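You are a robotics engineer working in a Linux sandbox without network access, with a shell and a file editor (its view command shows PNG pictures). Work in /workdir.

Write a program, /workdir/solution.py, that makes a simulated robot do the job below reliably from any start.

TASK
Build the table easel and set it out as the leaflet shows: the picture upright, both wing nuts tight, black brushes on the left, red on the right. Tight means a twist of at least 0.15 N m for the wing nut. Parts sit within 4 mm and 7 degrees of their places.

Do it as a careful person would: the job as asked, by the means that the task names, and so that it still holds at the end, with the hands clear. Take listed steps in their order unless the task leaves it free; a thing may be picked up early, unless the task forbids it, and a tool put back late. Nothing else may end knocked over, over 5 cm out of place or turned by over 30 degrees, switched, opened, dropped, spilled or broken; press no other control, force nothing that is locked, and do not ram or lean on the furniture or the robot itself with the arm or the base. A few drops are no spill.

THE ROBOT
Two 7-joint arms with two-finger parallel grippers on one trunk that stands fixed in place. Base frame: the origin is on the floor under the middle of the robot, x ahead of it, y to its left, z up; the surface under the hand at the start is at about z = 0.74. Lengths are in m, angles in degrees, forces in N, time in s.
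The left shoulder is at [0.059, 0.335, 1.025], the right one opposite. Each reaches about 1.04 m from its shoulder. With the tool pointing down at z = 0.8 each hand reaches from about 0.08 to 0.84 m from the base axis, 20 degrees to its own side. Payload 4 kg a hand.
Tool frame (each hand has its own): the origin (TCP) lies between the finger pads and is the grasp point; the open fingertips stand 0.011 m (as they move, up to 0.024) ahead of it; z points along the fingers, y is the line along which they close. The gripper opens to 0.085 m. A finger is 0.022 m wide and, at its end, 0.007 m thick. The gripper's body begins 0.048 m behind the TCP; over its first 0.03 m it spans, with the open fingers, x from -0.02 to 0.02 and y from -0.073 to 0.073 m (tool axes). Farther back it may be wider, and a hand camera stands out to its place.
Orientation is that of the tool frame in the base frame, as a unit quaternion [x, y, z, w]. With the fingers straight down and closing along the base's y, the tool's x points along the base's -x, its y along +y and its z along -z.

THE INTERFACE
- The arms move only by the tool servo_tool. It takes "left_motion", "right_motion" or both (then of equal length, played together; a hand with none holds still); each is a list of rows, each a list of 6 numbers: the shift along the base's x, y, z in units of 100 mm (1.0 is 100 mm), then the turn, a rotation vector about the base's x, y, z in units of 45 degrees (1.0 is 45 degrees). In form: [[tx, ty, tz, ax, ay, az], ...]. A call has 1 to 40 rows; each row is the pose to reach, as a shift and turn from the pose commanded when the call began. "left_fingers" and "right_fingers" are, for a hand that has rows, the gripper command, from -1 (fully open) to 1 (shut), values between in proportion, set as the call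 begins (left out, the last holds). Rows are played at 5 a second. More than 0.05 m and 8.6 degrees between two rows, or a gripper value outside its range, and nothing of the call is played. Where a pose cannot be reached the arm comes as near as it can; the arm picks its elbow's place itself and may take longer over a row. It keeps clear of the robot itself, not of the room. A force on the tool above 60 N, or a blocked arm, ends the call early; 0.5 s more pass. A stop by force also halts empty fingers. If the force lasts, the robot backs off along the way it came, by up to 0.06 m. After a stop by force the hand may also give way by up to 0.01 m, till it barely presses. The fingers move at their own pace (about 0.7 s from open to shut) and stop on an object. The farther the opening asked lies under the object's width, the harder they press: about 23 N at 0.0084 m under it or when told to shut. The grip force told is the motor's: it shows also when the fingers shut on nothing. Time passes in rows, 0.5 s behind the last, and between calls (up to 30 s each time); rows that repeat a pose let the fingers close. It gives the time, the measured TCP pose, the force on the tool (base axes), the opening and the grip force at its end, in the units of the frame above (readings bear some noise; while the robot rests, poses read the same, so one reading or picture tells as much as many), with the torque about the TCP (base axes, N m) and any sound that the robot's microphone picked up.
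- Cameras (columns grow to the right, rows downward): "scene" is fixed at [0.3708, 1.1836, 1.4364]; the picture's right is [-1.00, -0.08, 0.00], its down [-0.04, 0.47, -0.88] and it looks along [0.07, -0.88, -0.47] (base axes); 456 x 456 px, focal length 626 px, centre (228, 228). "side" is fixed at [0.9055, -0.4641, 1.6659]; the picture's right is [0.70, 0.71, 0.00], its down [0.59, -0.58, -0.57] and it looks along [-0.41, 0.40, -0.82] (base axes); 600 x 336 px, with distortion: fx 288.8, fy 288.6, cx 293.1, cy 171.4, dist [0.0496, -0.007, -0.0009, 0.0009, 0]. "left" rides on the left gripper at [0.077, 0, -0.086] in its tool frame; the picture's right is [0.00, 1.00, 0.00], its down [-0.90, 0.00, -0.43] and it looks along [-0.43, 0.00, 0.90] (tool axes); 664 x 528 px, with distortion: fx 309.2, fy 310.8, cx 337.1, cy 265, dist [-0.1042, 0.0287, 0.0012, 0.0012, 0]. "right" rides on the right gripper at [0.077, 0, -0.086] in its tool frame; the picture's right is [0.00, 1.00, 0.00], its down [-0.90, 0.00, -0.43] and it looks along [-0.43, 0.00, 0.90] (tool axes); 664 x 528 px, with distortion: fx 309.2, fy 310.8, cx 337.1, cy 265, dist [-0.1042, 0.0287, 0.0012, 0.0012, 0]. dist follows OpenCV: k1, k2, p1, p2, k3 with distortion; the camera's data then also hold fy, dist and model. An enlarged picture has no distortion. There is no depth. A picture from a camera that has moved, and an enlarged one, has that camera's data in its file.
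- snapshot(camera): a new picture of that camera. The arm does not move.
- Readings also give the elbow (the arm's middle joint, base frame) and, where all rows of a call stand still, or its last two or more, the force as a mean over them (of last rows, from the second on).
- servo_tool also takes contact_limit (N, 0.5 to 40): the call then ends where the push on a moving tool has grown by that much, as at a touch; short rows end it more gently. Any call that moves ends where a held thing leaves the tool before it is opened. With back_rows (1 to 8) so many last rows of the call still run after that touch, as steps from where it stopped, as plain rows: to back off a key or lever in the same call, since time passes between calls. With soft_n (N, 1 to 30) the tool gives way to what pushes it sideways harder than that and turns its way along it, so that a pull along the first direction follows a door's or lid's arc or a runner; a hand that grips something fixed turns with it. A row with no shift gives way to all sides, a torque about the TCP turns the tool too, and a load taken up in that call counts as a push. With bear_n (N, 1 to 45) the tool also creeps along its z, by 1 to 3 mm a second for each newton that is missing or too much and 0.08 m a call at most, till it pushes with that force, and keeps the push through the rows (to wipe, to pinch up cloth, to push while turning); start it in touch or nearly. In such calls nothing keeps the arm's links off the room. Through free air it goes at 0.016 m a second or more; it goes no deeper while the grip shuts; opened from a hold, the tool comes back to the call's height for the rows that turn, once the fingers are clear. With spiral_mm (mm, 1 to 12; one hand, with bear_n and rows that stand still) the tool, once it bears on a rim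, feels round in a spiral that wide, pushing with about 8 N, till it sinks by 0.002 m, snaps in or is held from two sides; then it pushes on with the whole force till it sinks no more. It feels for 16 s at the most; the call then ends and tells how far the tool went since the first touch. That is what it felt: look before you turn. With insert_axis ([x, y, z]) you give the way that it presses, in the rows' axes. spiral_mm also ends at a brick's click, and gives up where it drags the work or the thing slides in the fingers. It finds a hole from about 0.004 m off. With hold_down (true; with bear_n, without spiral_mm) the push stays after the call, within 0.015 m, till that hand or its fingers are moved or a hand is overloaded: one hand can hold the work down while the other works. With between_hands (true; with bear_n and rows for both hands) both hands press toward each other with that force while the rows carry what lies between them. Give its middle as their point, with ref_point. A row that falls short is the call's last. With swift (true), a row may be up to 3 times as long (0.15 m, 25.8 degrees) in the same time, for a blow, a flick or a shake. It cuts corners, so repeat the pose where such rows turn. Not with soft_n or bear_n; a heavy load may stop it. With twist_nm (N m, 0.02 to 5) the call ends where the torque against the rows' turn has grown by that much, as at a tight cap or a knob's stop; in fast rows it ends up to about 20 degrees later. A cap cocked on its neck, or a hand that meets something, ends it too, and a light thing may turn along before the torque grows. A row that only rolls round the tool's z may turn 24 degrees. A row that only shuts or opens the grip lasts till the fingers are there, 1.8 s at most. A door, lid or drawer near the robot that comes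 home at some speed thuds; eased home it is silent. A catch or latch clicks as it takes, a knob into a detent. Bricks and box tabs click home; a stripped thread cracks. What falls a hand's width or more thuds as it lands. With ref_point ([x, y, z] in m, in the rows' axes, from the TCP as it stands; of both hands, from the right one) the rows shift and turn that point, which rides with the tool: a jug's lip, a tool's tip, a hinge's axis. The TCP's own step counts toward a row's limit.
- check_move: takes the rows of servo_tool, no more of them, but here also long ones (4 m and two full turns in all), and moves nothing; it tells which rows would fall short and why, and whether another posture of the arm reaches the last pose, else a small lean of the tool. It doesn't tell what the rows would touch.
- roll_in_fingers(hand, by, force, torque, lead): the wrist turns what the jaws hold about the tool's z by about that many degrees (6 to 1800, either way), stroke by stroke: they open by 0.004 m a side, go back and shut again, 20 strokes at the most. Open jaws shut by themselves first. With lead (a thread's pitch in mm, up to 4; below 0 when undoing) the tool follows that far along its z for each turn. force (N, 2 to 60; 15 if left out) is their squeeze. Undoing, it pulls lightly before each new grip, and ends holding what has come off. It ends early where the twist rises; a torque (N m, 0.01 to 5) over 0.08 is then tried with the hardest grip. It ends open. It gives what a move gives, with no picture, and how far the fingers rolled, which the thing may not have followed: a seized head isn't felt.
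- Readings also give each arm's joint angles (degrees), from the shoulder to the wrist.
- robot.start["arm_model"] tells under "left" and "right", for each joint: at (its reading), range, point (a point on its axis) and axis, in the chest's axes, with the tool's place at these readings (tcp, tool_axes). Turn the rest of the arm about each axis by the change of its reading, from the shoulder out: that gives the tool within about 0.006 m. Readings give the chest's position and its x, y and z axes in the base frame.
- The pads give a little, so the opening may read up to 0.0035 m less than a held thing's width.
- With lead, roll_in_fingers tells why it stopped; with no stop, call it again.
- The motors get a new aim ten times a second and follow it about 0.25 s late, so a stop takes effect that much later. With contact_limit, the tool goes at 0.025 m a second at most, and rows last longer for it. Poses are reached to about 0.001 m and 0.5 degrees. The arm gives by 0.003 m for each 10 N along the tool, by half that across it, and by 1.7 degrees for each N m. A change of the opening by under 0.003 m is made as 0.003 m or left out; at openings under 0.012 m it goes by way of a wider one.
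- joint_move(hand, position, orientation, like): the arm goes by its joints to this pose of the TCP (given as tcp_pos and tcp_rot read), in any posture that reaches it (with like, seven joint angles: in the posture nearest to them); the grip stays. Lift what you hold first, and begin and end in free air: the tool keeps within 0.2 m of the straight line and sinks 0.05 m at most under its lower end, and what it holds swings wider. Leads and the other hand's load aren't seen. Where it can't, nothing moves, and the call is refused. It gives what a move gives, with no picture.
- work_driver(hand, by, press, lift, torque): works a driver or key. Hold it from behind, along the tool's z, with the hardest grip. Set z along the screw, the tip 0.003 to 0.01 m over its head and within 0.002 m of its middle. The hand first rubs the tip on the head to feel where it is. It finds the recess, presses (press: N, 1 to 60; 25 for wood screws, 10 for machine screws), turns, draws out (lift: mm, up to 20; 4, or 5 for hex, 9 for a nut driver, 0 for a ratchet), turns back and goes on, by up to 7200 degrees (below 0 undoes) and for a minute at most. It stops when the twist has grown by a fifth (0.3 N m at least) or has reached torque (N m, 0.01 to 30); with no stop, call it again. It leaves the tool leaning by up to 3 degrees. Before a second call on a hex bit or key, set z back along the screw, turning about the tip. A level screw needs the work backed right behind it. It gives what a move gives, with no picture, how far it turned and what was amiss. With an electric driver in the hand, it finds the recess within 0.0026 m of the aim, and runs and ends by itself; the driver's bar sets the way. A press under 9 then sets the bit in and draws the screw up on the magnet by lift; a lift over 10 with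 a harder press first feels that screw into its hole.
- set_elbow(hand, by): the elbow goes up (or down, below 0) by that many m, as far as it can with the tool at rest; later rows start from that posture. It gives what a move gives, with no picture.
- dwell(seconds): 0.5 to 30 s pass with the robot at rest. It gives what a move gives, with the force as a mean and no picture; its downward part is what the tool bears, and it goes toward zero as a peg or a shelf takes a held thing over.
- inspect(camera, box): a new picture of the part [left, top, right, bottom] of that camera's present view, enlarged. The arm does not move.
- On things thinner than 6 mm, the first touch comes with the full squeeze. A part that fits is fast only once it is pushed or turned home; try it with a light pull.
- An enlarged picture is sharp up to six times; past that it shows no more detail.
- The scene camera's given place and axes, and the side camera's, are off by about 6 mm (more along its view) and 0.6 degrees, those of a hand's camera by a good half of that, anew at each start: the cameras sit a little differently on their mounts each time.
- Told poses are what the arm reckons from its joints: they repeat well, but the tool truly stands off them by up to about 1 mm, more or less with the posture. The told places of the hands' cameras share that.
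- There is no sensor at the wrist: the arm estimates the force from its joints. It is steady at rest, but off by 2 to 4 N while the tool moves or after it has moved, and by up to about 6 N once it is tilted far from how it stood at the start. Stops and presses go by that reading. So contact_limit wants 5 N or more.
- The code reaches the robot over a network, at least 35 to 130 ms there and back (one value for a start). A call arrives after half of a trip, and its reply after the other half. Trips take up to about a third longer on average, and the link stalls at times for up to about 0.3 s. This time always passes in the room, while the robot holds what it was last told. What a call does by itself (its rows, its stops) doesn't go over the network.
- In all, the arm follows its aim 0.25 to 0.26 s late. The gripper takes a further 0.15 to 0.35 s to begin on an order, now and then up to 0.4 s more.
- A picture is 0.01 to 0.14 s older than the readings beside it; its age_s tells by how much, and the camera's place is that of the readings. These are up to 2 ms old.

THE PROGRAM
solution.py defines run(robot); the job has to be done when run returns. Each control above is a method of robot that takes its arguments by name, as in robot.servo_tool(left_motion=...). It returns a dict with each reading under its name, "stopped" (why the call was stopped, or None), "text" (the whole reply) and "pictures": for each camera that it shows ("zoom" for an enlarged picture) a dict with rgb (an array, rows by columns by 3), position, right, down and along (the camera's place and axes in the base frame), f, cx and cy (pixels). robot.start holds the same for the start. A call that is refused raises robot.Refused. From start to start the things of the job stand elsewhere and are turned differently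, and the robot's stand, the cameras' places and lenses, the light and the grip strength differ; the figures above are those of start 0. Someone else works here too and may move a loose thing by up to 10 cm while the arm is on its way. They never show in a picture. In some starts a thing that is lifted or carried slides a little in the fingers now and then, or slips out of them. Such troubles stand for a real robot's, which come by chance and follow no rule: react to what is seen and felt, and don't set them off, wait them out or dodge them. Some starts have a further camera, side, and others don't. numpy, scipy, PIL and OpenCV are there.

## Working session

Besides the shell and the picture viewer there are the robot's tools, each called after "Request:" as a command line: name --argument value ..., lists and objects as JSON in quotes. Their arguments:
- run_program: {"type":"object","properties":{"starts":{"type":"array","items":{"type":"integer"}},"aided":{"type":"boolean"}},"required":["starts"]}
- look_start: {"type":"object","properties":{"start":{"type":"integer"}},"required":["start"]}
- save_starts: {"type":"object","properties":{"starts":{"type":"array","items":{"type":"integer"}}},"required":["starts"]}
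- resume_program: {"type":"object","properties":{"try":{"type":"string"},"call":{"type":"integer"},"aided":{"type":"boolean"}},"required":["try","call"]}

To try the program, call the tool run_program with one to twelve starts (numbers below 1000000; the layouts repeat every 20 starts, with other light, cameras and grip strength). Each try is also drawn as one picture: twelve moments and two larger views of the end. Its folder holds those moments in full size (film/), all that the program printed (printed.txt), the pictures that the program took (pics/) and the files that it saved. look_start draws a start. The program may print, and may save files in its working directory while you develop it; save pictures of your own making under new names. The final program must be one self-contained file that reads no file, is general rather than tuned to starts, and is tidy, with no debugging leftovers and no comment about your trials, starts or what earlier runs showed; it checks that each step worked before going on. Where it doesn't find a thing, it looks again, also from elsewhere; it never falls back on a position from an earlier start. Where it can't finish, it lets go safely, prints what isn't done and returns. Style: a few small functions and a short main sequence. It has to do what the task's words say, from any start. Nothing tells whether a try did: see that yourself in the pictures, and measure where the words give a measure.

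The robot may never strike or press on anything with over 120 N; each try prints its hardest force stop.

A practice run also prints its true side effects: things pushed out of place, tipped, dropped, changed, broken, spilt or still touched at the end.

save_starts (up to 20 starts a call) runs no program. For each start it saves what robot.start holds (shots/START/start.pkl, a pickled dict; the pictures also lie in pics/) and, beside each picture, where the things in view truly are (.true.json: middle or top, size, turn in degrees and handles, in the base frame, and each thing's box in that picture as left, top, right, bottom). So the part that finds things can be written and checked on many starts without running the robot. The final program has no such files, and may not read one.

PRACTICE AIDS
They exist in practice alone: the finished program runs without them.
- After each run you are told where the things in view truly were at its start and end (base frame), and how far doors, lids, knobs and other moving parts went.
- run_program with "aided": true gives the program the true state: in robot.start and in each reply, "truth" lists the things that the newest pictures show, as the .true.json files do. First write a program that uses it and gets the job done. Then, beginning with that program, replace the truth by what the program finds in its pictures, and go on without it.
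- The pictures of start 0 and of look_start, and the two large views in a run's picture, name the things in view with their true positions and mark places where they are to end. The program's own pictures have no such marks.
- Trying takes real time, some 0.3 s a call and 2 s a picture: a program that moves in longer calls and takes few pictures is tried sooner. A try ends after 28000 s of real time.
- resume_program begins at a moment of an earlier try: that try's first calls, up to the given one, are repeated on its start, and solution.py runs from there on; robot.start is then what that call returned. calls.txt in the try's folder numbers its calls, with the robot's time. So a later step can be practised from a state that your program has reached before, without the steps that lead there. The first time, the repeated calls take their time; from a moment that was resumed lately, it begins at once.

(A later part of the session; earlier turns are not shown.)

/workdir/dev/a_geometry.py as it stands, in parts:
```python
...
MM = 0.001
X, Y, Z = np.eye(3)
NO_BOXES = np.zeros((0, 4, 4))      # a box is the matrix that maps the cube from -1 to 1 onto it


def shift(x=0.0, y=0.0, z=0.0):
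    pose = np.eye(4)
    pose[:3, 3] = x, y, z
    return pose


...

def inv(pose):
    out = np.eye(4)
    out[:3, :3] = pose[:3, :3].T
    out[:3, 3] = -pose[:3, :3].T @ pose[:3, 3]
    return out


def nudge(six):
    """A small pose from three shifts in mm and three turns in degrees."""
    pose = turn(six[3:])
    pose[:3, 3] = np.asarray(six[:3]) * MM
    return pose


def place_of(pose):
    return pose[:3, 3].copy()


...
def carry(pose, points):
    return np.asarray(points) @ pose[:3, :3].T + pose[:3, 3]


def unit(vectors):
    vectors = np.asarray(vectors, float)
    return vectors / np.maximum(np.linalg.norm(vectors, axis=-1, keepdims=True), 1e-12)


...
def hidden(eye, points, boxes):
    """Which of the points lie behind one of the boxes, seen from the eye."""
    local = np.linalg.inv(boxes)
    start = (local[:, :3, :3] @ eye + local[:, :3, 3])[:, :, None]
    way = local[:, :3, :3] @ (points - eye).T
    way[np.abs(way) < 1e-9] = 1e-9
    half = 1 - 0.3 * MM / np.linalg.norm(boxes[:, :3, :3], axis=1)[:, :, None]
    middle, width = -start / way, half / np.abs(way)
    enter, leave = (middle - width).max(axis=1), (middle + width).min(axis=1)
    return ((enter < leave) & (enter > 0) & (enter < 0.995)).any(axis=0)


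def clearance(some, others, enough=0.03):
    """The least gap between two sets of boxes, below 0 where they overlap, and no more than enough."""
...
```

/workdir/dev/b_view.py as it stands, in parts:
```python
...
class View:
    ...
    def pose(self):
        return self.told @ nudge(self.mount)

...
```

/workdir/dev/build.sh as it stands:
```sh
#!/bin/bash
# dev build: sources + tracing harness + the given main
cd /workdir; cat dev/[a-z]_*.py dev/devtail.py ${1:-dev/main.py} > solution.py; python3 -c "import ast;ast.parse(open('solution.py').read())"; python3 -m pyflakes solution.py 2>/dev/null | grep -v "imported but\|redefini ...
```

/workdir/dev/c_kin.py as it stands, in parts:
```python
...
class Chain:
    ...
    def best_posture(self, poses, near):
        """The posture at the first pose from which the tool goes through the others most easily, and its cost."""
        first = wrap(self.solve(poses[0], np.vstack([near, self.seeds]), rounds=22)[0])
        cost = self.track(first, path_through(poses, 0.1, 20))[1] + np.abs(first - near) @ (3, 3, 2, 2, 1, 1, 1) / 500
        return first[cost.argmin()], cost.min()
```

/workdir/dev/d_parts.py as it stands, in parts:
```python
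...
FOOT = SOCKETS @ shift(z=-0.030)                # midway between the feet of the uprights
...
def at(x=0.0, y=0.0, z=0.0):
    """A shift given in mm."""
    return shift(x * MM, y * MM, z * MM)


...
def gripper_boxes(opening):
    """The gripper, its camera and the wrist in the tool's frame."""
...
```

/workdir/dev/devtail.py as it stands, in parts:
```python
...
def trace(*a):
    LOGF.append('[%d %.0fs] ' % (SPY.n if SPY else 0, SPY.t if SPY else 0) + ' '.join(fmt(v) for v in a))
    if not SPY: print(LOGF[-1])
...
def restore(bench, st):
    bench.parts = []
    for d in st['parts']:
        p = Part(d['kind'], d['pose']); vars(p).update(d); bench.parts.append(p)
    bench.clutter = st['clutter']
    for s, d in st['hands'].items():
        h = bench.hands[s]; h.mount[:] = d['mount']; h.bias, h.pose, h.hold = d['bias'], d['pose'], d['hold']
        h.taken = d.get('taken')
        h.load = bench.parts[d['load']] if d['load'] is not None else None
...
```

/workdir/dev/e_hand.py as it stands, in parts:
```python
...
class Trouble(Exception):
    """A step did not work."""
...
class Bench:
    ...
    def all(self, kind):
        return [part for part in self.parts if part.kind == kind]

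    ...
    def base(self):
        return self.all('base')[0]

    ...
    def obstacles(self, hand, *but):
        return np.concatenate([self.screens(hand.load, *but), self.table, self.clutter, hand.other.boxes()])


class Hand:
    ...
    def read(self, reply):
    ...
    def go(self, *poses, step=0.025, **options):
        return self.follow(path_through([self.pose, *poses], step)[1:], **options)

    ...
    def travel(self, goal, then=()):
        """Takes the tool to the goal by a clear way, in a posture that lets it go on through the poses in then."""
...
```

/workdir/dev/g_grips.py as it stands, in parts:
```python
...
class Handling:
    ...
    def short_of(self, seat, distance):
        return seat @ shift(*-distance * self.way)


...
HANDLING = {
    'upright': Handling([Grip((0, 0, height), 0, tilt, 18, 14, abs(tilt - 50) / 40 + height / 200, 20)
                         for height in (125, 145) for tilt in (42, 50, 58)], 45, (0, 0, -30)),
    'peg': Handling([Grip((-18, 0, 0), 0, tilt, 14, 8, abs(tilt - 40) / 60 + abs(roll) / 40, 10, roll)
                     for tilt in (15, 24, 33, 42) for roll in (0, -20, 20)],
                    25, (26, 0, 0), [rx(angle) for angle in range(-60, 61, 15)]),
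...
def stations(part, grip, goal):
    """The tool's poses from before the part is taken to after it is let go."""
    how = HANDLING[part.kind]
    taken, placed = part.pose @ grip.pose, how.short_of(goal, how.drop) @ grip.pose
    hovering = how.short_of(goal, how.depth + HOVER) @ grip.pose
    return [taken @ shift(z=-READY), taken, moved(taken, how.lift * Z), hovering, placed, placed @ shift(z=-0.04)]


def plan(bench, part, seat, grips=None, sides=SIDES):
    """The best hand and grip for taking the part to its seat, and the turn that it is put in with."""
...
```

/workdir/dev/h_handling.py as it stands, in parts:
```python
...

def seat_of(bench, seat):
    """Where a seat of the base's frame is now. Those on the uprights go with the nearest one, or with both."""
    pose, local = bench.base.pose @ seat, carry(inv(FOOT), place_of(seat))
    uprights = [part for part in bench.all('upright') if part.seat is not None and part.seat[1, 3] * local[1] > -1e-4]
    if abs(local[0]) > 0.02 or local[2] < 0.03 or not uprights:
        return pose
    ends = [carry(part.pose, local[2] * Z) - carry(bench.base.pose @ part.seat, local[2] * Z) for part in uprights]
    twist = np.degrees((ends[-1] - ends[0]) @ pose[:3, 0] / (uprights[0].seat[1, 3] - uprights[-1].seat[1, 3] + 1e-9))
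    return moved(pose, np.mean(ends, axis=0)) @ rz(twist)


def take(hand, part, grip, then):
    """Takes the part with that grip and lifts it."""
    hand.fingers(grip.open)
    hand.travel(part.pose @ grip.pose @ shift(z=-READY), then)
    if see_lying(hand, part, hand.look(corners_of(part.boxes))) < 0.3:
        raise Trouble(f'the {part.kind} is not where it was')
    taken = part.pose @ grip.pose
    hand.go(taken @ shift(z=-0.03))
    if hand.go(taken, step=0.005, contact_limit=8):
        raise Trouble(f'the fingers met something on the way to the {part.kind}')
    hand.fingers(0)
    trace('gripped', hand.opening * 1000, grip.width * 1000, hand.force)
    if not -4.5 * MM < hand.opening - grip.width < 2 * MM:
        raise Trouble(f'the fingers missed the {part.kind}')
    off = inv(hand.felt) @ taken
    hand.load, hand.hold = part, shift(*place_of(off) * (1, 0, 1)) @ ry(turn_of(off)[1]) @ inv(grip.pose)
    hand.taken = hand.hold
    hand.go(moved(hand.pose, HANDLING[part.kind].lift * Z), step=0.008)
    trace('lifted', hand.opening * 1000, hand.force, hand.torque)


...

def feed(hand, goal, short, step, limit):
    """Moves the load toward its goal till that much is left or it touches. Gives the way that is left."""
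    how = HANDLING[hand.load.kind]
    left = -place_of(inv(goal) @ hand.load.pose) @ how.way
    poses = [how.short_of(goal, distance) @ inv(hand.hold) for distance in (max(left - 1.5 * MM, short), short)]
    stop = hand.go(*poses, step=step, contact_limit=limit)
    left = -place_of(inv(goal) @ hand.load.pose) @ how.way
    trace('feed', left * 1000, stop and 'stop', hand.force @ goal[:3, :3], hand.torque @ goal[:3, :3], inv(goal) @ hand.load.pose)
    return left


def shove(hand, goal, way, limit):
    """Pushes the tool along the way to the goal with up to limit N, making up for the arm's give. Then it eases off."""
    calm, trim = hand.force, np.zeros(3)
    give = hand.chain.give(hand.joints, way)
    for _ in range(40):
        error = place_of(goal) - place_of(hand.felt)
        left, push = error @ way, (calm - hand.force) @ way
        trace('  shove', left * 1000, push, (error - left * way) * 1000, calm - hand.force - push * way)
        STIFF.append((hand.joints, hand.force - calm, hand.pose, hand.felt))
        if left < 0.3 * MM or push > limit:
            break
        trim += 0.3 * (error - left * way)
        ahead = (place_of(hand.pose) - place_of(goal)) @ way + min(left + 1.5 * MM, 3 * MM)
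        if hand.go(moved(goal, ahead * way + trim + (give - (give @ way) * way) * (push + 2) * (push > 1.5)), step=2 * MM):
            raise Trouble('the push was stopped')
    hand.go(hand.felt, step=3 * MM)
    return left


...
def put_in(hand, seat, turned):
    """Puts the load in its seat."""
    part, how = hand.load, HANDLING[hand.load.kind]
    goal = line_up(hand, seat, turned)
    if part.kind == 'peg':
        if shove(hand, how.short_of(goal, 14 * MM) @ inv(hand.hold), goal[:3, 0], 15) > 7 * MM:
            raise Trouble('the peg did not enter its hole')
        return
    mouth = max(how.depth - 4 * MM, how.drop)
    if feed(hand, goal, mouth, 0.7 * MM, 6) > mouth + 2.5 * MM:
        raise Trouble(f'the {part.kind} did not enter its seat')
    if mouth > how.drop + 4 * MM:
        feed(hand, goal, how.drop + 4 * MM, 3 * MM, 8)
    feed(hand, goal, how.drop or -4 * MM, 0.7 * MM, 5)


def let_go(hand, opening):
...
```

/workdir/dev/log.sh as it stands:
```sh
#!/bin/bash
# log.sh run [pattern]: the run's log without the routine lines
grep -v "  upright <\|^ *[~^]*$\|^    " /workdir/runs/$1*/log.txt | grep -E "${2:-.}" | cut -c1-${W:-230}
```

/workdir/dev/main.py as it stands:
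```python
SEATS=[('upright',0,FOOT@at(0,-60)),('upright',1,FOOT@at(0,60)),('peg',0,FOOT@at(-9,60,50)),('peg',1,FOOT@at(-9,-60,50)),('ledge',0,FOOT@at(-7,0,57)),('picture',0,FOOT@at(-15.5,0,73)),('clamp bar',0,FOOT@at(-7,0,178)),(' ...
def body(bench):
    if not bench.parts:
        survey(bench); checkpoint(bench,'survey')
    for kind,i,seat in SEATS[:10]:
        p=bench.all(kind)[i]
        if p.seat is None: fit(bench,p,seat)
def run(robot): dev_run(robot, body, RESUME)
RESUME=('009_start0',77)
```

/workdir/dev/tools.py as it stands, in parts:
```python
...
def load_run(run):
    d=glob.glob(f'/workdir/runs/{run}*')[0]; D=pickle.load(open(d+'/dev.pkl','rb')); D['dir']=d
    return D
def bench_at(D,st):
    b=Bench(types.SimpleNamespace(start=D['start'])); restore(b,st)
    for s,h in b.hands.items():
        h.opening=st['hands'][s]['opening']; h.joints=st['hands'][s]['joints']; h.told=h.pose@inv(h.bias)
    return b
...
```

```bash
cd /workdir; W=220 dev/log.sh 016 | sed -n '/183 /,$p' | head -70; python3 dev/show.py 016 3 520 all 193 195p 197p 203p; ls runs/016_start0 runs/016_start0/film
```

```text
[183 264s] base <1.8 0.3 0.2|0.0 -0.0 -0.4> 0.78
[183 264s] seated peg <0.8 0.2 0.1|0.0 0.3 1.0> 0.821
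[183 264s] === checkpoint done peg
[183 264s] plan ledge 2.85 left <-0.0 88.2 24.9|105.4 105.4 -36.3> <0.0 0.0 0.0|0.0 0.0 0.0>
[187 273s] lying ledge <0.5 0.2 0.1|0.0 0.2 0.1> 0.965
[190 278s] gripped 48.1 48 [0.7 0.6 1.6]
[191 279s] lifted 48.1 [-0.3 -1.2 -2. ] [ 0.19 -0.14  0.1 ]
[192 283s] === checkpoint hover ledge
[193 283s] held ledge <-0.8 0.0 -0.2|-0.0 -0.1 -0.1> 0.972
[193 283s] base <-0.3 0.5 -0.1|0.1 -0.0 -0.3> 0.763
[193 283s] off <0.5 -0.8 161.3|-0.5 -0.0 0.5>
[195 284s] held ledge <-0.7 -0.0 -0.2|-0.1 -0.1 -0.0> 0.924
[195 284s] base <0.9 -1.3 1.1|0.1 -0.1 0.1> 0.833
[195 284s] off <0.1 1.6 154.3|-0.2 0.0 -0.1>
[197 285s] held ledge <-0.7 -0.0 -0.2|-0.1 -0.1 -0.0> 0.923
[197 285s] base <-0.0 -0.1 0.0|0.0 0.0 0.4> 0.938
[197 285s] off <-0.4 -0.4 151.9|-0.0 -0.0 -0.4>
[198 288s] feed 146 None [-0.24  1.2   1.79] [-0.17 -0.37  0.17] <-0.0 0.0 145.6|-0.1 -0.2 0.1>
[199 290s]   * servo_tool stopped in row 5 (left hand): TOUCH
[199 290s] feed 146 stop [-0.55  1.66 -0.11] [-0.28 -0.33  0.17] <0.6 -0.1 146.1|-0.3 -0.3 0.1>
[200 292s]   * servo_tool stopped in row 5 (left hand): TOUCH
[200 292s] feed 145 stop [-0.49  1.15 -0.1 ] [-0.14 -0.36  0.26] <-0.7 -0.2 145.3|0.2 -0.0 -0.1>
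[204 295s] base <-0.6 1.7 -0.6|0.0 0.0 -0.6> 0.513
[204 295s] seated ledge <0.3 -1.1 0.1|-1.5 1.4 -0.0> 0.279
[204 295s] === checkpoint done ledge
[204 295s] plan picture 0.258 left <0.0 -0.0 109.3|127.3 127.3 -0.0> <-0.1 0.0 0.9|0.0 -9.0 0.0>
[207 299s] lying picture <0.3 0.3 0.2|0.3 0.0 0.1> 1
[210 303s] gripped 11.9 12 [ 0.9 -1.9  2.6]
[211 305s] lifted 11.9 [-2.7 -0.4 -2.6] [ 0.03 -0.52  0.06]
[212 308s] short <588.6 54.2 975.5|-121.3 -131.1 2.2> <589.1 51.8 991.7|121.9 132.4 -1.6> [  23.3   43.5   -9.3   52.5    5.5   84.7 -125.2] [  23.81   44.59   -7.43   53.09    4.15   84.21 -124.12]
[212 308s] EXC 796, in travel < 1304, in fit < 1399, in body < 1387, in dev_run <run_path>.Trouble: the arm fell short
[212 308s] real 240 cpu 7.01
runs/016_start0:
calls.txt
dev.pkl
film
film.png
log.txt
pics
printed.txt
solution.py

runs/016_start0/film:
00_135s.png
01_144s.png
02_162s.png
03_171s.png
04_180s.png
05_201s.png
06_213s.png
07_238s.png
08_251s.png
09_268s.png
10_299s.png
11_308s.pngTraceback (most recent call last):
  File "/workdir/dev/show.py", line 6, in <module>
    v=view_at(D,n); later=[l for l in D['looks'] if l['n']>n]
  File "<string>", line 101, in view_at
IndexError: list index out of range
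```

```bash
cd /workdir; python3 - <<'E'
exec(open('dev/tools.py').read())
D=load_run('016'); print([l['n'] for l in D['looks']])
E
ls runs/016_start0/pics | grep png | tail -22 | tr '\n' ' '; sed -n 190,206p runs/016_start0/calls.txt | cut -c1-200
```

```text
[81, 91, 93, 95, 131, 135, 145, 147, 149, 183, 187, 193, 195, 197, 204, 207]
099_left.png 104_zoom.png 116_right.png 118_zoom.png 120_zoom.png 160_right.png 164_zoom.png 176_right.png 178_zoom.png 180_zoom.png 216_right.png 221_zoom.png 228_left.png 230_zoom.png 232_zoom.png 239_left.png 243_zoom.png 190 277.8 s servo_tool
191 279.4 s servo_tool
192 283.0 s servo_tool
193 283.1 s snapshot
194 284.1 s servo_tool
195 284.2 s inspect
196 285.1 s servo_tool
197 285.1 s inspect
198 288.4 s servo_tool
199 289.9 s servo_tool
200 291.5 s servo_tool
201 292.5 s servo_tool
202 293.9 s servo_tool
203 294.8 s servo_tool
204 294.9 s snapshot
205 296.8 s servo_tool
206 298.8 s servo_tool
```

```bash
cd /workdir; python3 dev/show.py 016 2 700 all 193p 195 197 204p
```

```text
(no output)
```

View /tmp/a.png

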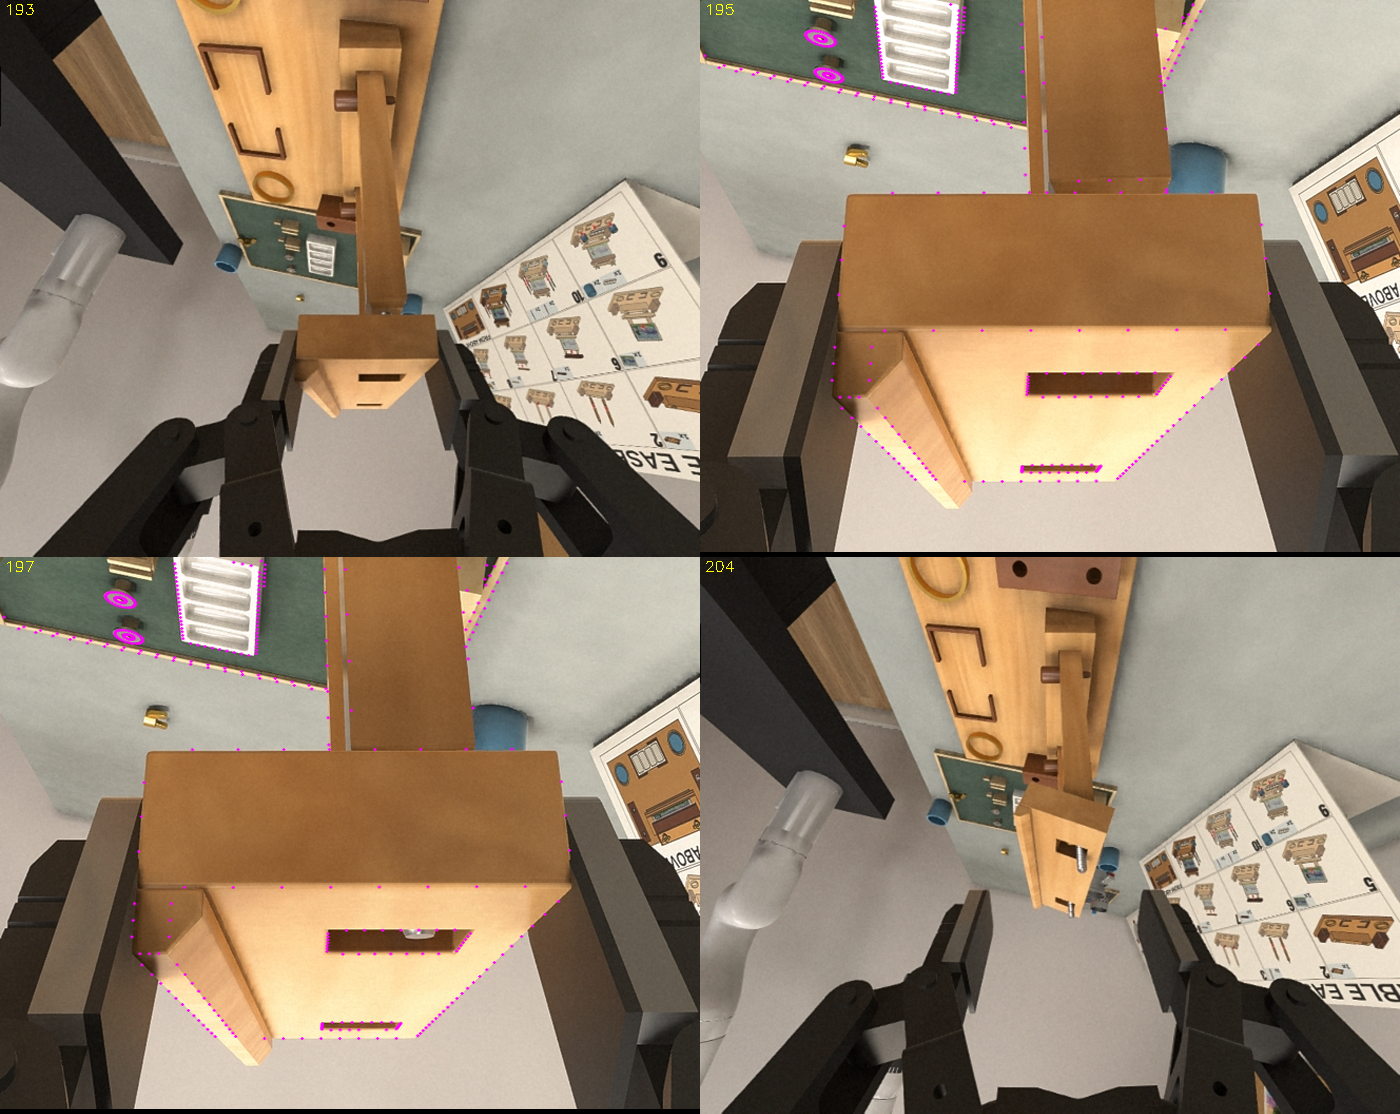

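```bash
cd /workdir; python3 - <<'E'
import re
s=open('dev/h_handling.py').read()
a=s.index('def seat_of'); b=s.index('def take(')
s=s[:a]+'''def seat_of(bench, seat):
    """Where a seat of the base's frame is now. Those on the uprights lean with the nearest one, or with both."""
    local = carry(inv(FOOT), place_of(seat))
    uprights = [part for part in bench.all('upright') if part.seat is not None and part.seat[1, 3] * local[1] > -1e-4]
    if abs(local[0]) > 0.02 or local[2] < 0.03 or not uprights:
        return bench.base.pose @ seat
    frames = [part.pose @ inv(part.seat) @ FOOT for part in uprights]
    tops = [carry(part.pose, 0.2 * Z) for part in sorted(uprights, key=lambda part: part.seat[1, 3])]
    up = unit(sum(frame[:3, 2] for frame in frames))
    ahead = unit(np.cross(tops[1] - tops[0] if len(tops) == 2 else bench.base.pose[:3, 1], up))
    rack = shift(*np.mean([place_of(part.pose) for part in uprights], axis=0))
    rack[:3, :3] = np.c_[ahead, np.cross(up, ahead), up]
    return rack @ shift(y=-np.mean([part.seat[1, 3] for part in uprights])) @ inv(FOOT) @ seat


'''+s[b:]
a=s.index('def feed('); b=s.index('def shove(')
s=s[:a]+'''def feed(hand, goal, short, step, limit):
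    """Moves the load toward its goal till that much is left or it is held up. Gives the way that is left."""
    how = HANDLING[hand.load.kind]
    left = -place_of(inv(goal) @ hand.load.pose) @ how.way
    for _ in range(6):
        poses = [how.short_of(goal, distance) @ inv(hand.hold) for distance in (max(left - 1.5 * MM, short), short)]
        stop = hand.go(*poses, step=step, contact_limit=limit)
        before, left = left, -place_of(inv(goal) @ hand.load.pose) @ how.way
        trace('feed', left * 1000, stop and 'stop', hand.force @ goal[:3, :3], hand.torque @ goal[:3, :3], inv(goal) @ hand.load.pose)
        if not stop or left < max(short, 0) + 1.5 * MM or left > before - 1.5 * MM:
            break
    return left


'''+s[b:]
s=s.replace('''    if feed(hand, goal, mouth, 0.7 * MM, 6) > mouth + 2.5 * MM:
        raise Trouble(f'the {part.kind} did not enter its seat')
    if mouth > how.drop + 4 * MM:
        feed(hand, goal, how.drop + 4 * MM, 3 * MM, 8)
    feed(hand, goal, how.drop or -4 * MM, 0.7 * MM, 5)
''','''    if feed(hand, goal, mouth, 0.7 * MM, 6) > mouth + 2.5 * MM:
        raise Trouble(f'the {part.kind} did not enter its seat')
    if mouth > how.drop + 4 * MM and feed(hand, goal, how.drop + 4 * MM, 3 * MM, 8) > how.drop + 7 * MM:
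        raise Trouble(f'the {part.kind} stuck on its way')
    if feed(hand, goal, how.drop or -4 * MM, 0.7 * MM, 5) > how.drop + 2.5 * MM:
        raise Trouble(f'the {part.kind} did not go home')
''')
s=s.replace("mouth = max(how.depth - 4 * MM, how.drop)","mouth = max(how.depth - 7 * MM, how.drop)")
open('dev/h_handling.py','w').write(s)
E
sed -i "s/^RESUME=.*/RESUME=('016_start0',183)/; s/SEATS\[:10\]/SEATS/" dev/main.py; dev/build.sh
```

```text
(no output)
```

Request:
resume_program --try "016_start0" --call 183

```text
start 0: the program ran to its end; ended at 378 s after 70 calls; force stops 0; side effects: none; picture: runs/017_start0/film.png
truly, at the start (base frame, m): easel base middle [0.531, 0.049, 0.77], turned -86.0 degrees; easel upright middle [0.656, 0.425, 0.859], turned -89.0 degrees; ledge peg middle [0.484, -0.165, 0.761], turned -90.0 degrees; steel washer middle [0.48, -0.265, 0.756], turned -90.0 degrees; blue water pot middle [0.358, -0.309, 0.761], turned 43.0 degrees; easel upright middle [0.657, 0.305, 0.859], turned -89.0 degrees; ledge peg middle [0.484, -0.215, 0.761], turned -90.0 degrees; steel washer middle [0.48, -0.315, 0.756], turned -90.0 degrees; blue water pot middle [0.731, -0.359, 0.761], turned 106.0 degrees; easel ledge middle [0.549, 0.364, 0.757], turned -89.0 degrees; painted landscape block middle [0.604, 0.364, 0.798], turned -89.0 degrees; easel clamp bar middle [0.484, 0.363, 0.758], turned -89.0 degrees; easel head rail middle [0.421, 0.362, 0.758], turned -89.0 degrees; four well china palette middle [0.541, -0.24, 0.754], turned -90.0 degrees; black mop paintbrush middle [0.658, -0.165, 0.83], turned -90.0 degrees; black mop paintbrush middle [0.658, -0.265, 0.83], turned -90.0 degrees
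truly, at the end (base frame, m): easel base middle [0.534, 0.048, 0.77], turned -85.0 degrees; easel upright middle [0.604, 0.114, 0.875], turned -85.0 degrees; ledge peg middle [0.587, 0.113, 0.815], turned -92.0 degrees; steel washer middle [0.48, -0.265, 0.756], turned -90.0 degrees; blue water pot middle [0.358, -0.309, 0.761], turned 43.0 degrees; easel upright middle [0.614, -0.006, 0.875], turned -85.0 degrees; ledge peg middle [0.597, -0.007, 0.816], turned -92.0 degrees; steel washer middle [0.48, -0.315, 0.756], turned -90.0 degrees; blue water pot middle [0.731, -0.359, 0.761], turned 106.0 degrees; easel ledge middle [0.593, 0.053, 0.834], turned -85.0 degrees; painted landscape block middle [0.597, 0.053, 0.891], turned -85.0 degrees; easel clamp bar middle [0.617, 0.054, 0.944], turned -85.0 degrees; easel head rail middle [0.408, 0.054, 0.749], turned -90.0 degrees; four well china palette middle [0.541, -0.24, 0.754], turned -90.0 degrees; black mop paintbrush middle [0.658, -0.165, 0.83], turned -90.0 degrees; black mop paintbrush middle [0.658, -0.265, 0.83], turned -90.0 degrees
[253 378s] EXC 796, in travel < 1312, in fit < 1407, in body < 1395, in dev_run <run_path>.Trouble: stopped in row 13 (left hand): the held thing left the tool; the commanded pose is now the measured one
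[253 378s] real 155 cpu 4.47
```

```bash
cd /workdir; W=200 dev/log.sh 017 'feed|off|seated|plan|gripped|lifted|\*|short|held'
```

```text
[183 264s] plan ledge 2.86 left <-0.0 88.2 24.9|105.4 105.4 -36.3> <0.0 0.0 0.0|0.0 0.0 0.0>
[190 278s] gripped 48.1 48 [0.9 1.  0.2]
[191 280s] lifted 48.1 [-1.1 -0.7 -2.1] [ 0.05 -0.25  0.05]
[193 284s] held ledge <-0.3 0.0 -0.2|-0.1 -0.2 0.1> 0.959
[193 284s] off <1.4 -2.3 160.7|0.1 0.1 0.3>
[195 285s] held ledge <-0.5 -0.0 -0.1|-0.2 -0.2 0.1> 0.883
[195 285s] off <-0.4 3.8 154.4|0.0 -0.1 0.3>
[197 286s] held ledge <-0.5 -0.0 -0.2|-0.2 -0.2 0.1> 0.887
[197 286s] off <-0.2 0.9 151.4|0.0 -0.1 0.3>
[198 290s] feed 140 None [-0.24 -0.43 -2.41] [-0.01 -0.21  0.1 ] <0.2 0.6 140.3|0.3 -0.3 0.0>
[200 300s] feed 2.96 None [-1.35  1.11  0.02] [ 0.06 -0.32  0.27] <0.1 0.2 3.0|0.2 -0.2 -0.1>
[201 303s]   * servo_tool stopped in row 11 (left hand): TOUCH
[201 303s] feed -0.508 stop [-0.14 -0.73  1.81] [ 0.06 -0.14  0.1 ] <-0.0 0.3 -0.5|0.1 -0.2 -0.1>
[205 306s] seated ledge <-0.7 -1.1 -0.1|0.0 3.1 -0.1> 0.949
[205 306s] plan picture 0.21 left <0.0 -0.0 109.3|127.3 127.3 -0.0> <-0.1 0.0 0.9|0.0 -9.0 0.0>
[211 314s] gripped 11.9 12 [-1.4 -0.9  0.7]
[212 316s] lifted 11.9 [-1.3 -2.  -0.8] [ 0.24 -0.29 -0.13]
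[214 319s] held picture <0.1 -0.1 -0.3|0.0 -0.0 0.1> 0.889
[214 319s] off <-0.8 -0.1 23.8|-0.0 -0.0 0.4>
[216 320s] held picture <0.2 -0.0 0.1|0.0 -0.0 0.1> 0.926
[216 320s] off <-0.6 1.0 18.5|0.0 -0.0 -0.6>
[218 321s] held picture <0.2 0.0 0.4|0.0 0.0 0.1> 0.944
[218 321s] off <0.7 -0.1 15.2|-0.0 -0.2 -0.3>
[219 325s] feed 4.87 None [-3.42  0.94  1.71] [-0.23 -0.46 -0.05] <-0.9 -0.2 4.9|-0.0 -0.0 0.2>
[220 326s] feed 3.08 None [-3.5   0.55  0.6 ] [-0.11 -0.42 -0.04] <-1.0 -0.4 3.1|-0.0 0.2 0.1>
[221 329s]   * servo_tool stopped in row 12 (left hand): TOUCH
[221 329s] feed -0.648 stop [-2.01  0.8   1.39] [-0.05 -0.14 -0.1 ] <-1.3 -0.1 -0.6|0.1 0.1 0.1>
[225 333s] seated picture <-0.9 0.1 1.3|0.2 0.5 -1.1> 0.922
[225 333s] plan clamp bar 0.925 left <-0.0 4.6 19.5|116.4 116.4 -20.5> <0.0 0.0 0.0|0.0 0.0 0.0>
[231 343s] gripped 48.1 48 [-1.3 -0.2 -0.5]
[232 345s] lifted 48.1 [ 0.  -0.1 -1. ] [ 0.03 -0.13  0.09]
[234 348s] held clamp bar <-0.3 0.0 -0.3|-0.1 0.2 -0.0> 0.944
[234 348s] off <0.9 2.4 40.0|0.1 -0.2 0.2>
[236 349s] held clamp bar <-0.3 0.0 -0.3|-0.2 0.2 0.0> 0.958
[236 349s] off <0.1 0.4 35.4|0.1 -0.2 0.2>
[238 350s] held clamp bar <-0.3 0.0 -0.3|-0.3 0.2 0.1> 0.965
[238 350s] off <0.4 0.5 31.0|-0.5 -0.3 -0.1>
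[239 354s] feed 19.8 None [-1.65  0.46 -0.26] [-0.11 -0.3   0.11] <-0.1 -0.7 19.8|0.0 0.2 -0.0>
[240 356s] feed 3.92 None [-2.28  0.94 -0.91] [-0.13 -0.43  0.15] <-0.4 -0.3 3.9|0.0 0.2 -0.0>
[241 359s]   * servo_tool stopped in row 12 (left hand): TOUCH
[241 359s] feed 0.753 stop [-2.17  2.08  1.98] [-0.34 -0.28  0.09] <-0.4 -0.2 0.8|-0.1 0.1 0.0>
[245 363s] seated clamp bar <-0.0 -0.3 -0.3|-0.2 -0.1 -0.4> 0.872
[245 363s] plan head rail 1.37 left <-0.0 6.3 22.2|116.4 116.4 -20.5> <0.0 0.0 0.0|0.0 0.0 0.0>
[251 374s] gripped 24 24 [-0.8 -0.9  0.8]
[252 375s] lifted 24 [-1.8 -1.7 -0.5] [ 0.26 -0.39  0.15]
[253 378s]   * servo_tool heard: thud / stopped in row 13 (left hand): the held thing left the tool; the commanded pose is now the measured one
[253 378s] short <638.6 62.7 1019.6|112.2 127.9 -33.8> <601.3 74.4 1043.0|113.0 127.5 -32.9> [  10.    45.1  -10.8   44.5  -14.9   93.5 -115.4] [  11.12   53.49  -10.42   32.05  -14.96   97.74 -116.69
[253 378s] EXC 796, in travel < 1312, in fit < 1407, in body < 1395, in dev_run <run_path>.Trouble: stopped in row 13 (left hand): the held thing left the tool; the commanded pose is now the measured 
```

View /workdir/runs/017_start0/film.png

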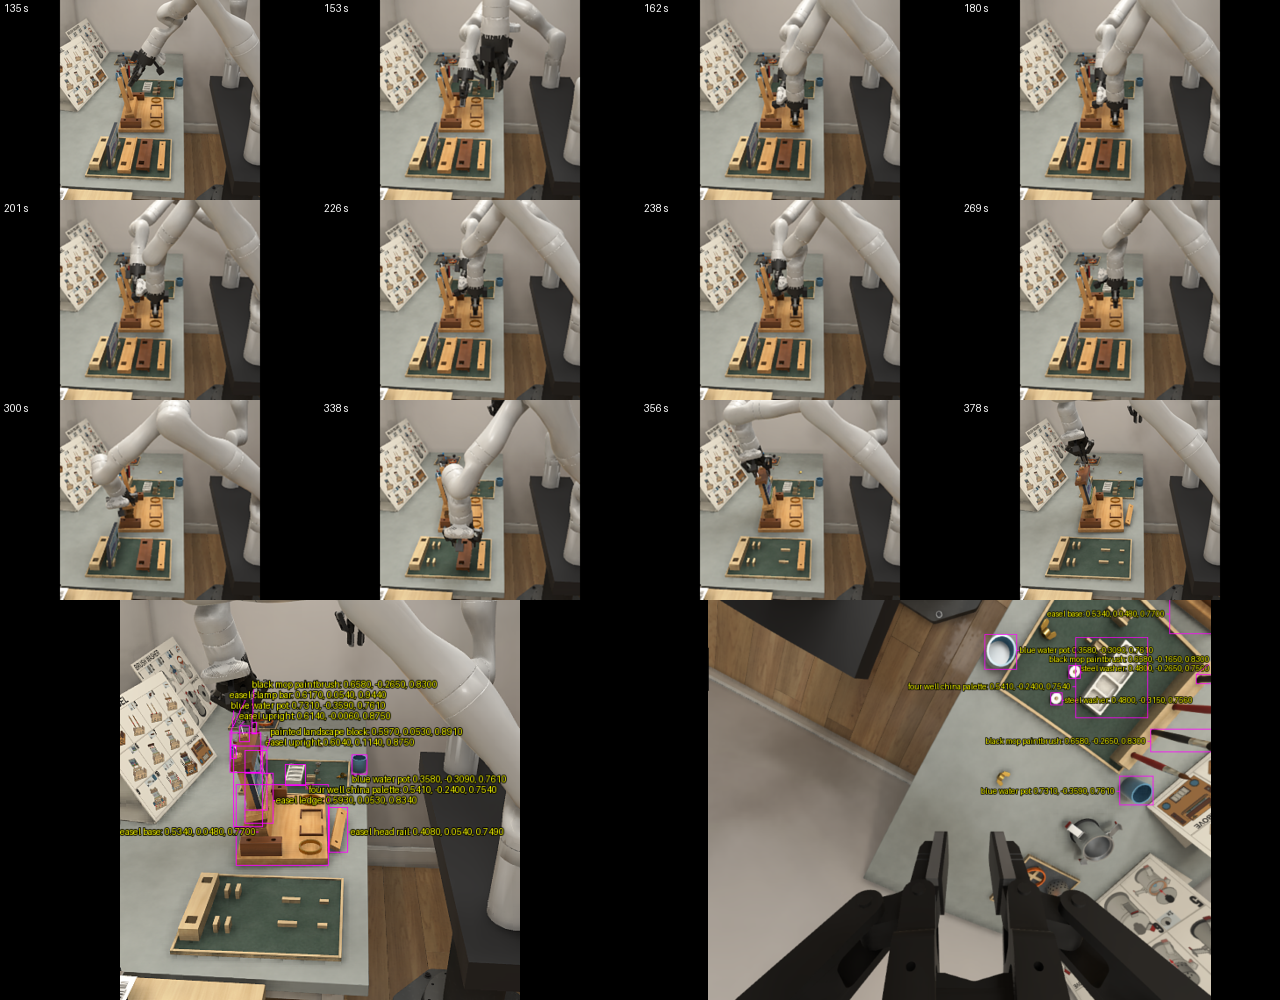

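```bash
cd /workdir; python3 - <<'E'
exec(open('dev/tools.py').read())
D=load_run('017'); b=bench_at(D,D['states'][245]); h=b.hands['left']
p=b.all('head rail')[0]; seat=FOOT@at(0,0,205)
hand,grip,turned=plan(b,p,seat_of(b,seat)); poses=stations(p,grip,seat_of(b,seat))
print(grip.pose.round(3), grip.cost)
h.opening=grip.width; h.load=p; h.hold=inv(grip.pose); h.pose=poses[2]; h.told=h.pose@inv(h.bias); p.pose=h.pose@h.hold
h.joints=h.chain.best_posture(poses[2:],h.joints)[0]
def fol(ps,**k):
    ob=b.obstacles(h)
    for i,q in enumerate(ps): trace(i+1,q,clearance(q@h.hold@p.shape.boxes,ob,0.1)*1000,clearance(q@gripper_boxes(.024),ob,0.1)*1000)
    raise SystemExit
h.follow=fol
h.travel(poses[3],poses[4:])
E
tail -5 runs/017_start0/calls.txt; cat runs/017_start0/printed.txt | head
```

```text
[0 0s] plan head rail 1.37 left <-0.0 6.3 22.2|116.4 116.4 -20.5> <0.0 0.0 0.0|0.0 0.0 0.0>
[[-0.    1.    0.   -0.  ]
 [ 0.94  0.   -0.34  0.01]
 [-0.34  0.   -0.94  0.02]
 [ 0.    0.    0.    1.  ]] 0.033333333333333326
[0 0s] 1 <432.0 342.8 829.0|115.3 118.1 -21.5> 56.4 53.5
[0 0s] 2 <444.4 317.3 852.7|115.1 119.0 -22.6> 66 78.3
[0 0s] 3 <456.8 291.8 876.4|114.9 119.9 -23.7> 58.8 88.2
[0 0s] 4 <469.2 266.4 900.1|114.6 120.8 -24.8> 82.4 100
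[0 0s] 5 <481.6 240.9 923.8|114.4 121.7 -25.9> 78.4 87.7
[0 0s] 6 <494.1 215.5 947.5|114.1 122.6 -27.0> 72.5 72.3
[0 0s] 7 <506.5 190.0 971.1|113.8 123.5 -28.1> 64.5 52.8
[0 0s] 8 <518.9 164.5 994.8|113.5 124.4 -29.2> 58.8 46.3
[0 0s] 9 <531.3 139.1 1018.5|113.2 125.2 -30.4> 53.7 40.4
[0 0s] 10 <543.7 113.6 1042.2|112.9 126.1 -31.5> 50.5 46.5
[0 0s] 11 <556.2 88.2 1065.9|112.6 127.0 -32.6> 65.8 60.3
[0 0s] 12 <568.6 62.7 1089.6|112.2 127.9 -33.8> 68.8 64
[0 0s] 13 <586.1 62.7 1072.1|112.2 127.9 -33.8> 50.8 59.8
[0 0s] 14 <603.6 62.7 1054.6|112.2 127.9 -33.8> 37.3 56.3
[0 0s] 15 <621.1 62.7 1037.1|112.2 127.9 -33.8> 23.8 48.4
[0 0s] 16 <638.6 62.7 1019.6|112.2 127.9 -33.8> 10.4 41.3
249 370.6 s servo_tool
250 372.4 s servo_tool
251 373.5 s servo_tool
252 374.9 s servo_tool
253 378.3 s servo_tool
[253 378s] EXC 796, in travel < 1312, in fit < 1407, in body < 1395, in dev_run <run_path>.Trouble: stopped in row 13 (left hand): the held thing left the tool; the commanded pose is now the measured one
[253 378s] real 155 cpu 4.47
```

```bash
cd /workdir; sed -i "s/^RESUME=.*/RESUME=('017_start0',245)/" dev/main.py; dev/build.sh
```

```text
(no output)
```

Request:
resume_program --try "017_start0" --call 245

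```text
start 0: the program ran to its end; ended at 398 s after 21 calls; force stops 0; side effects: te rail is still touched; picture: runs/018_start0/film.png
truly, at the start (base frame, m): easel base middle [0.531, 0.049, 0.77], turned -86.0 degrees; easel upright middle [0.656, 0.425, 0.859], turned -89.0 degrees; ledge peg middle [0.484, -0.165, 0.761], turned -90.0 degrees; steel washer middle [0.48, -0.265, 0.756], turned -90.0 degrees; blue water pot middle [0.358, -0.309, 0.761], turned 43.0 degrees; easel upright middle [0.657, 0.305, 0.859], turned -89.0 degrees; ledge peg middle [0.484, -0.215, 0.761], turned -90.0 degrees; steel washer middle [0.48, -0.315, 0.756], turned -90.0 degrees; blue water pot middle [0.731, -0.359, 0.761], turned 106.0 degrees; easel ledge middle [0.549, 0.364, 0.757], turned -89.0 degrees; painted landscape block middle [0.604, 0.364, 0.798], turned -89.0 degrees; easel clamp bar middle [0.484, 0.363, 0.758], turned -89.0 degrees; easel head rail middle [0.421, 0.362, 0.758], turned -89.0 degrees; four well china palette middle [0.541, -0.24, 0.754], turned -90.0 degrees; black mop paintbrush middle [0.658, -0.165, 0.83], turned -90.0 degrees; black mop paintbrush middle [0.658, -0.265, 0.83], turned -90.0 degrees
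truly, at the end (base frame, m): easel base middle [0.534, 0.048, 0.77], turned -85.0 degrees; easel upright middle [0.604, 0.114, 0.875], turned -85.0 degrees; ledge peg middle [0.587, 0.113, 0.815], turned -92.0 degrees; steel washer middle [0.48, -0.265, 0.756], turned -90.0 degrees; blue water pot middle [0.358, -0.309, 0.761], turned 43.0 degrees; easel upright middle [0.614, -0.006, 0.875], turned -85.0 degrees; ledge peg middle [0.597, -0.007, 0.816], turned -92.0 degrees; steel washer middle [0.48, -0.315, 0.756], turned -90.0 degrees; blue water pot middle [0.731, -0.359, 0.761], turned 106.0 degrees; easel ledge middle [0.593, 0.053, 0.834], turned -85.0 degrees; painted landscape block middle [0.597, 0.053, 0.891], turned -85.0 degrees; easel clamp bar middle [0.617, 0.054, 0.944], turned -85.0 degrees; easel head rail middle [0.469, 0.117, 1.03], turned -94.0 degrees; four well china palette middle [0.541, -0.24, 0.754], turned -90.0 degrees; black mop paintbrush middle [0.658, -0.165, 0.83], turned -90.0 degrees; black mop paintbrush middle [0.658, -0.265, 0.83], turned -90.0 degrees
[266 397s] EXC 1205, in line_up < 1260, in put_in < 1316, in fit < 1407, in body < 1395, in dev_run <run_path>.Trouble: the head rail could not be lined up
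[266 397s] real 57.3 cpu 2.07
```

```bash
cd /workdir; W=200 dev/log.sh 018 'feed|off|seated|plan|gripped|lifted|\*|short|held|base'; python3 - <<'E'
exec(open('dev/tools.py').read())
D=load_run('018'); print([l['n'] for l in D['looks']])
E
python3 dev/show.py 018 2 600 all 248 254 256 258
```

```text
[245 363s] plan head rail 1.37 left <-0.0 6.3 22.2|116.4 116.4 -20.5> <0.0 0.0 0.0|0.0 0.0 0.0>
[251 374s] gripped 24 24 [-0.9 -0.9  0.9]
[252 375s] lifted 24 [-1.9 -1.  -0.8] [ 0.08 -0.42  0.13]
[254 379s] held head rail <-0.4 -0.1 0.1|0.0 0.1 0.0> 0.972
[254 379s] base <0.1 0.1 -0.2|-0.1 0.1 0.1> 0.633
[254 379s] off <0.1 -1.1 33.4|-0.0 -0.2 0.2>
[256 380s] held head rail <-0.3 -0.0 -0.1|0.1 0.0 -0.0> 0.981
[256 380s] base <0.2 -1.0 0.1|0.1 0.1 0.1> 0.776
[256 380s] off <4.1 1.1 27.7|0.1 0.8 -0.0>
[258 381s] held head rail <-0.4 -0.0 -0.0|0.1 0.0 0.0> 0.991
[258 381s] base <-0.6 -1.1 0.7|-0.2 0.0 0.0> 0.333
[258 381s] off <12.2 -5.5 22.1|1.9 2.5 0.0>
[260 382s] held head rail <-0.4 -0.0 -0.0|0.1 0.0 0.0> 0.969
[260 382s] base <-1.0 -2.6 -1.5|0.1 -0.0 -0.2> 0.272
[260 382s] off <32.0 -5.5 20.8|2.6 7.1 -2.2>
[262 385s] held head rail <-0.6 0.1 -0.4|-0.1 -0.4 -0.0> 1
[262 385s] base <0.1 -1.1 -1.0|0.1 -0.1 -0.1> 0.299
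[262 385s] off <72.4 -29.0 -22.8|9.6 19.7 3.7>
[264 391s] held head rail <-0.6 -0.0 -0.2|0.0 -0.6 0.1> 1
[264 391s] base <0.0 0.0 0.0|0.0 0.0 0.0> 0
[264 391s] off <-2.1 -76.3 -26.9|-56.4 106.9 76.5>
[265 397s]   * servo_tool left hand out of reach, approached as far as the arm can: row 12 (row 12: joint 1, 4 at its end (1 is at the shoulder); short by 0.004 m and 5.0 degrees)
[266 397s] held head rail <-0.5 0.1 0.3|0.1 -0.1 0.1> 0.913
[266 397s] base <0.0 0.0 0.0|-0.0 -0.0 -0.0> 0
[266 397s] off <9.4 97.4 123568.7|-62.8 86.1 5.9>
[248, 254, 256, 258, 260, 262, 264, 266]
```

View /tmp/a.png

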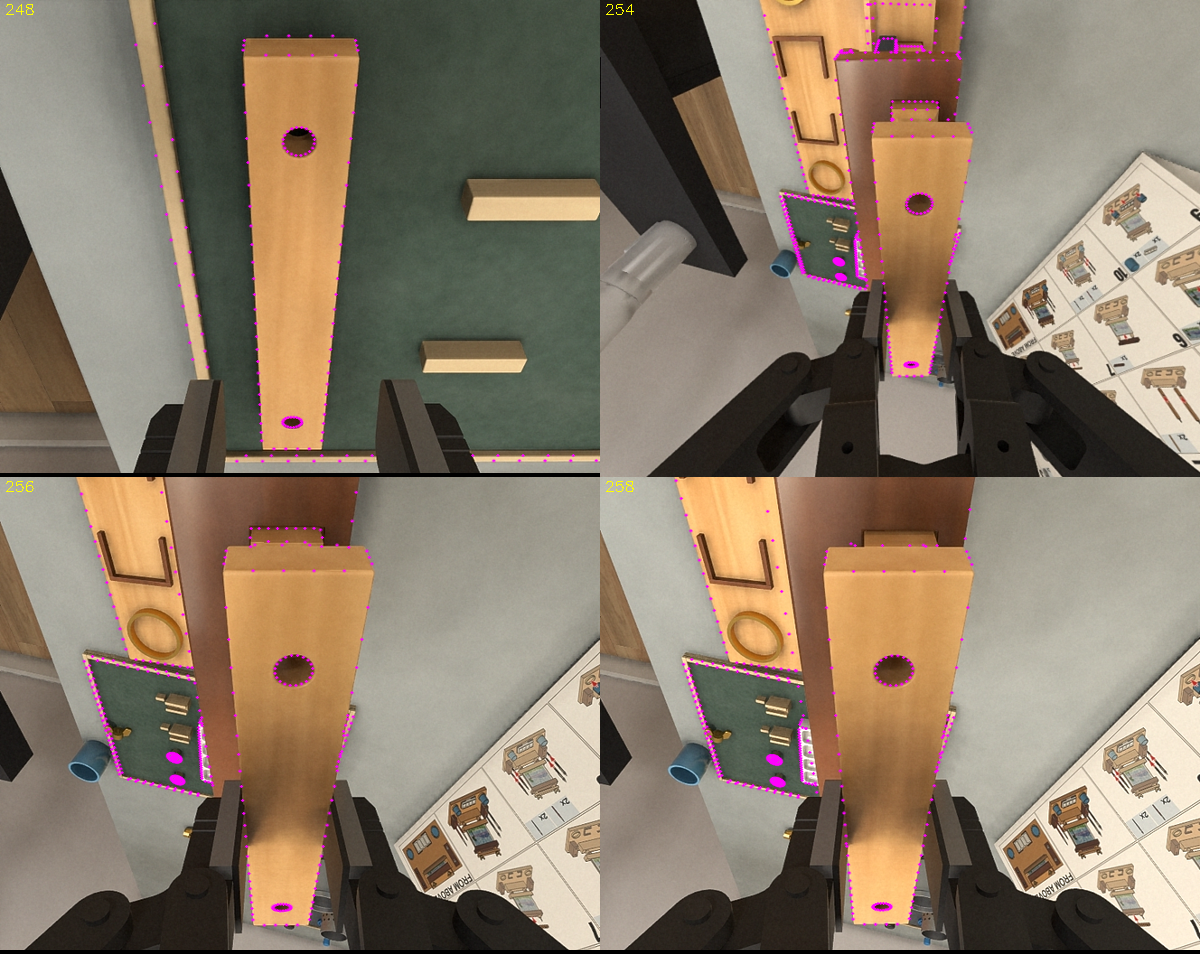

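```bash
cd /workdir; python3 - <<'E'
s=open('dev/a_geometry.py').read()
a=s.index('def inv('); b=s.index('def nudge')
s=s[:a]+s[b:]
s=s.replace("X, Y, Z = np.eye(3)\n","X, Y, Z = np.eye(3)\ninv = np.linalg.inv\n")
s=s.replace("local = np.linalg.inv(boxes)","local = inv(boxes)")
open('dev/a_geometry.py','w').write(s)
s=open('dev/devtail.py').read()
s=s.replace("vars(p).update(d); bench.parts.append(p)","vars(p).update(d); bench.parts.append(p); p.pose = p.pose.copy(); p.pose[:3, :3] = Rotation.from_matrix(p.pose[:3, :3]).as_matrix()")
open('dev/devtail.py','w').write(s)
E
dev/build.sh
```

```text
(no output)
```

Request:
resume_program --try "017_start0" --call 245

```text
start 0: the program ran to its end; ended at 419 s after 36 calls; force stops 0; side effects: te washer0 is still touched; picture: runs/019_start0/film.png
truly, at the start (base frame, m): easel base middle [0.531, 0.049, 0.77], turned -86.0 degrees; easel upright middle [0.656, 0.425, 0.859], turned -89.0 degrees; ledge peg middle [0.484, -0.165, 0.761], turned -90.0 degrees; steel washer middle [0.48, -0.265, 0.756], turned -90.0 degrees; blue water pot middle [0.358, -0.309, 0.761], turned 43.0 degrees; easel upright middle [0.657, 0.305, 0.859], turned -89.0 degrees; ledge peg middle [0.484, -0.215, 0.761], turned -90.0 degrees; steel washer middle [0.48, -0.315, 0.756], turned -90.0 degrees; blue water pot middle [0.731, -0.359, 0.761], turned 106.0 degrees; easel ledge middle [0.549, 0.364, 0.757], turned -89.0 degrees; painted landscape block middle [0.604, 0.364, 0.798], turned -89.0 degrees; easel clamp bar middle [0.484, 0.363, 0.758], turned -89.0 degrees; easel head rail middle [0.421, 0.362, 0.758], turned -89.0 degrees; four well china palette middle [0.541, -0.24, 0.754], turned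 -90.0 degrees; black mop paintbrush middle [0.658, -0.165, 0.83], turned -90.0 degrees; black mop paintbrush middle [0.658, -0.265, 0.83], turned -90.0 degrees
truly, at the end (base frame, m): easel base middle [0.534, 0.048, 0.77], turned -85.0 degrees; easel upright middle [0.604, 0.114, 0.875], turned -85.0 degrees; steel washer middle [0.626, 0.122, 0.987], turned -114.0 degrees; blue water pot middle [0.358, -0.309, 0.761], turned 43.0 degrees; easel upright middle [0.614, -0.005, 0.875], turned -85.0 degrees; steel washer middle [0.48, -0.315, 0.756], turned -90.0 degrees; blue water pot middle [0.731, -0.359, 0.761], turned 106.0 degrees; easel ledge middle [0.593, 0.054, 0.834], turned -85.0 degrees; painted landscape block middle [0.597, 0.054, 0.891], turned -85.0 degrees; easel clamp bar middle [0.617, 0.055, 0.944], turned -85.0 degrees; easel head rail middle [0.63, 0.055, 0.97], turned -85.0 degrees; four well china palette middle [0.541, -0.24, 0.754], turned -90.0 degrees; black mop paintbrush middle [0.658, -0.165, 0.83], turned -90.0 degrees; black mop paintbrush middle [0.658, -0.265, 0.83], turned -90.0 degrees; red sable paintbrush middle [0.658, -0.215, 0.826], turned -90.0 degrees; red sable paintbrush middle [0.658, -0.315, 0.826], turned -90.0 degrees
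[281 419s] EXC 1261, in put_in < 1310, in fit < 1401, in body < 1389, in dev_run <run_path>.Trouble: the washer did not enter its seat
[281 419s] real 75.4 cpu 3.64
```

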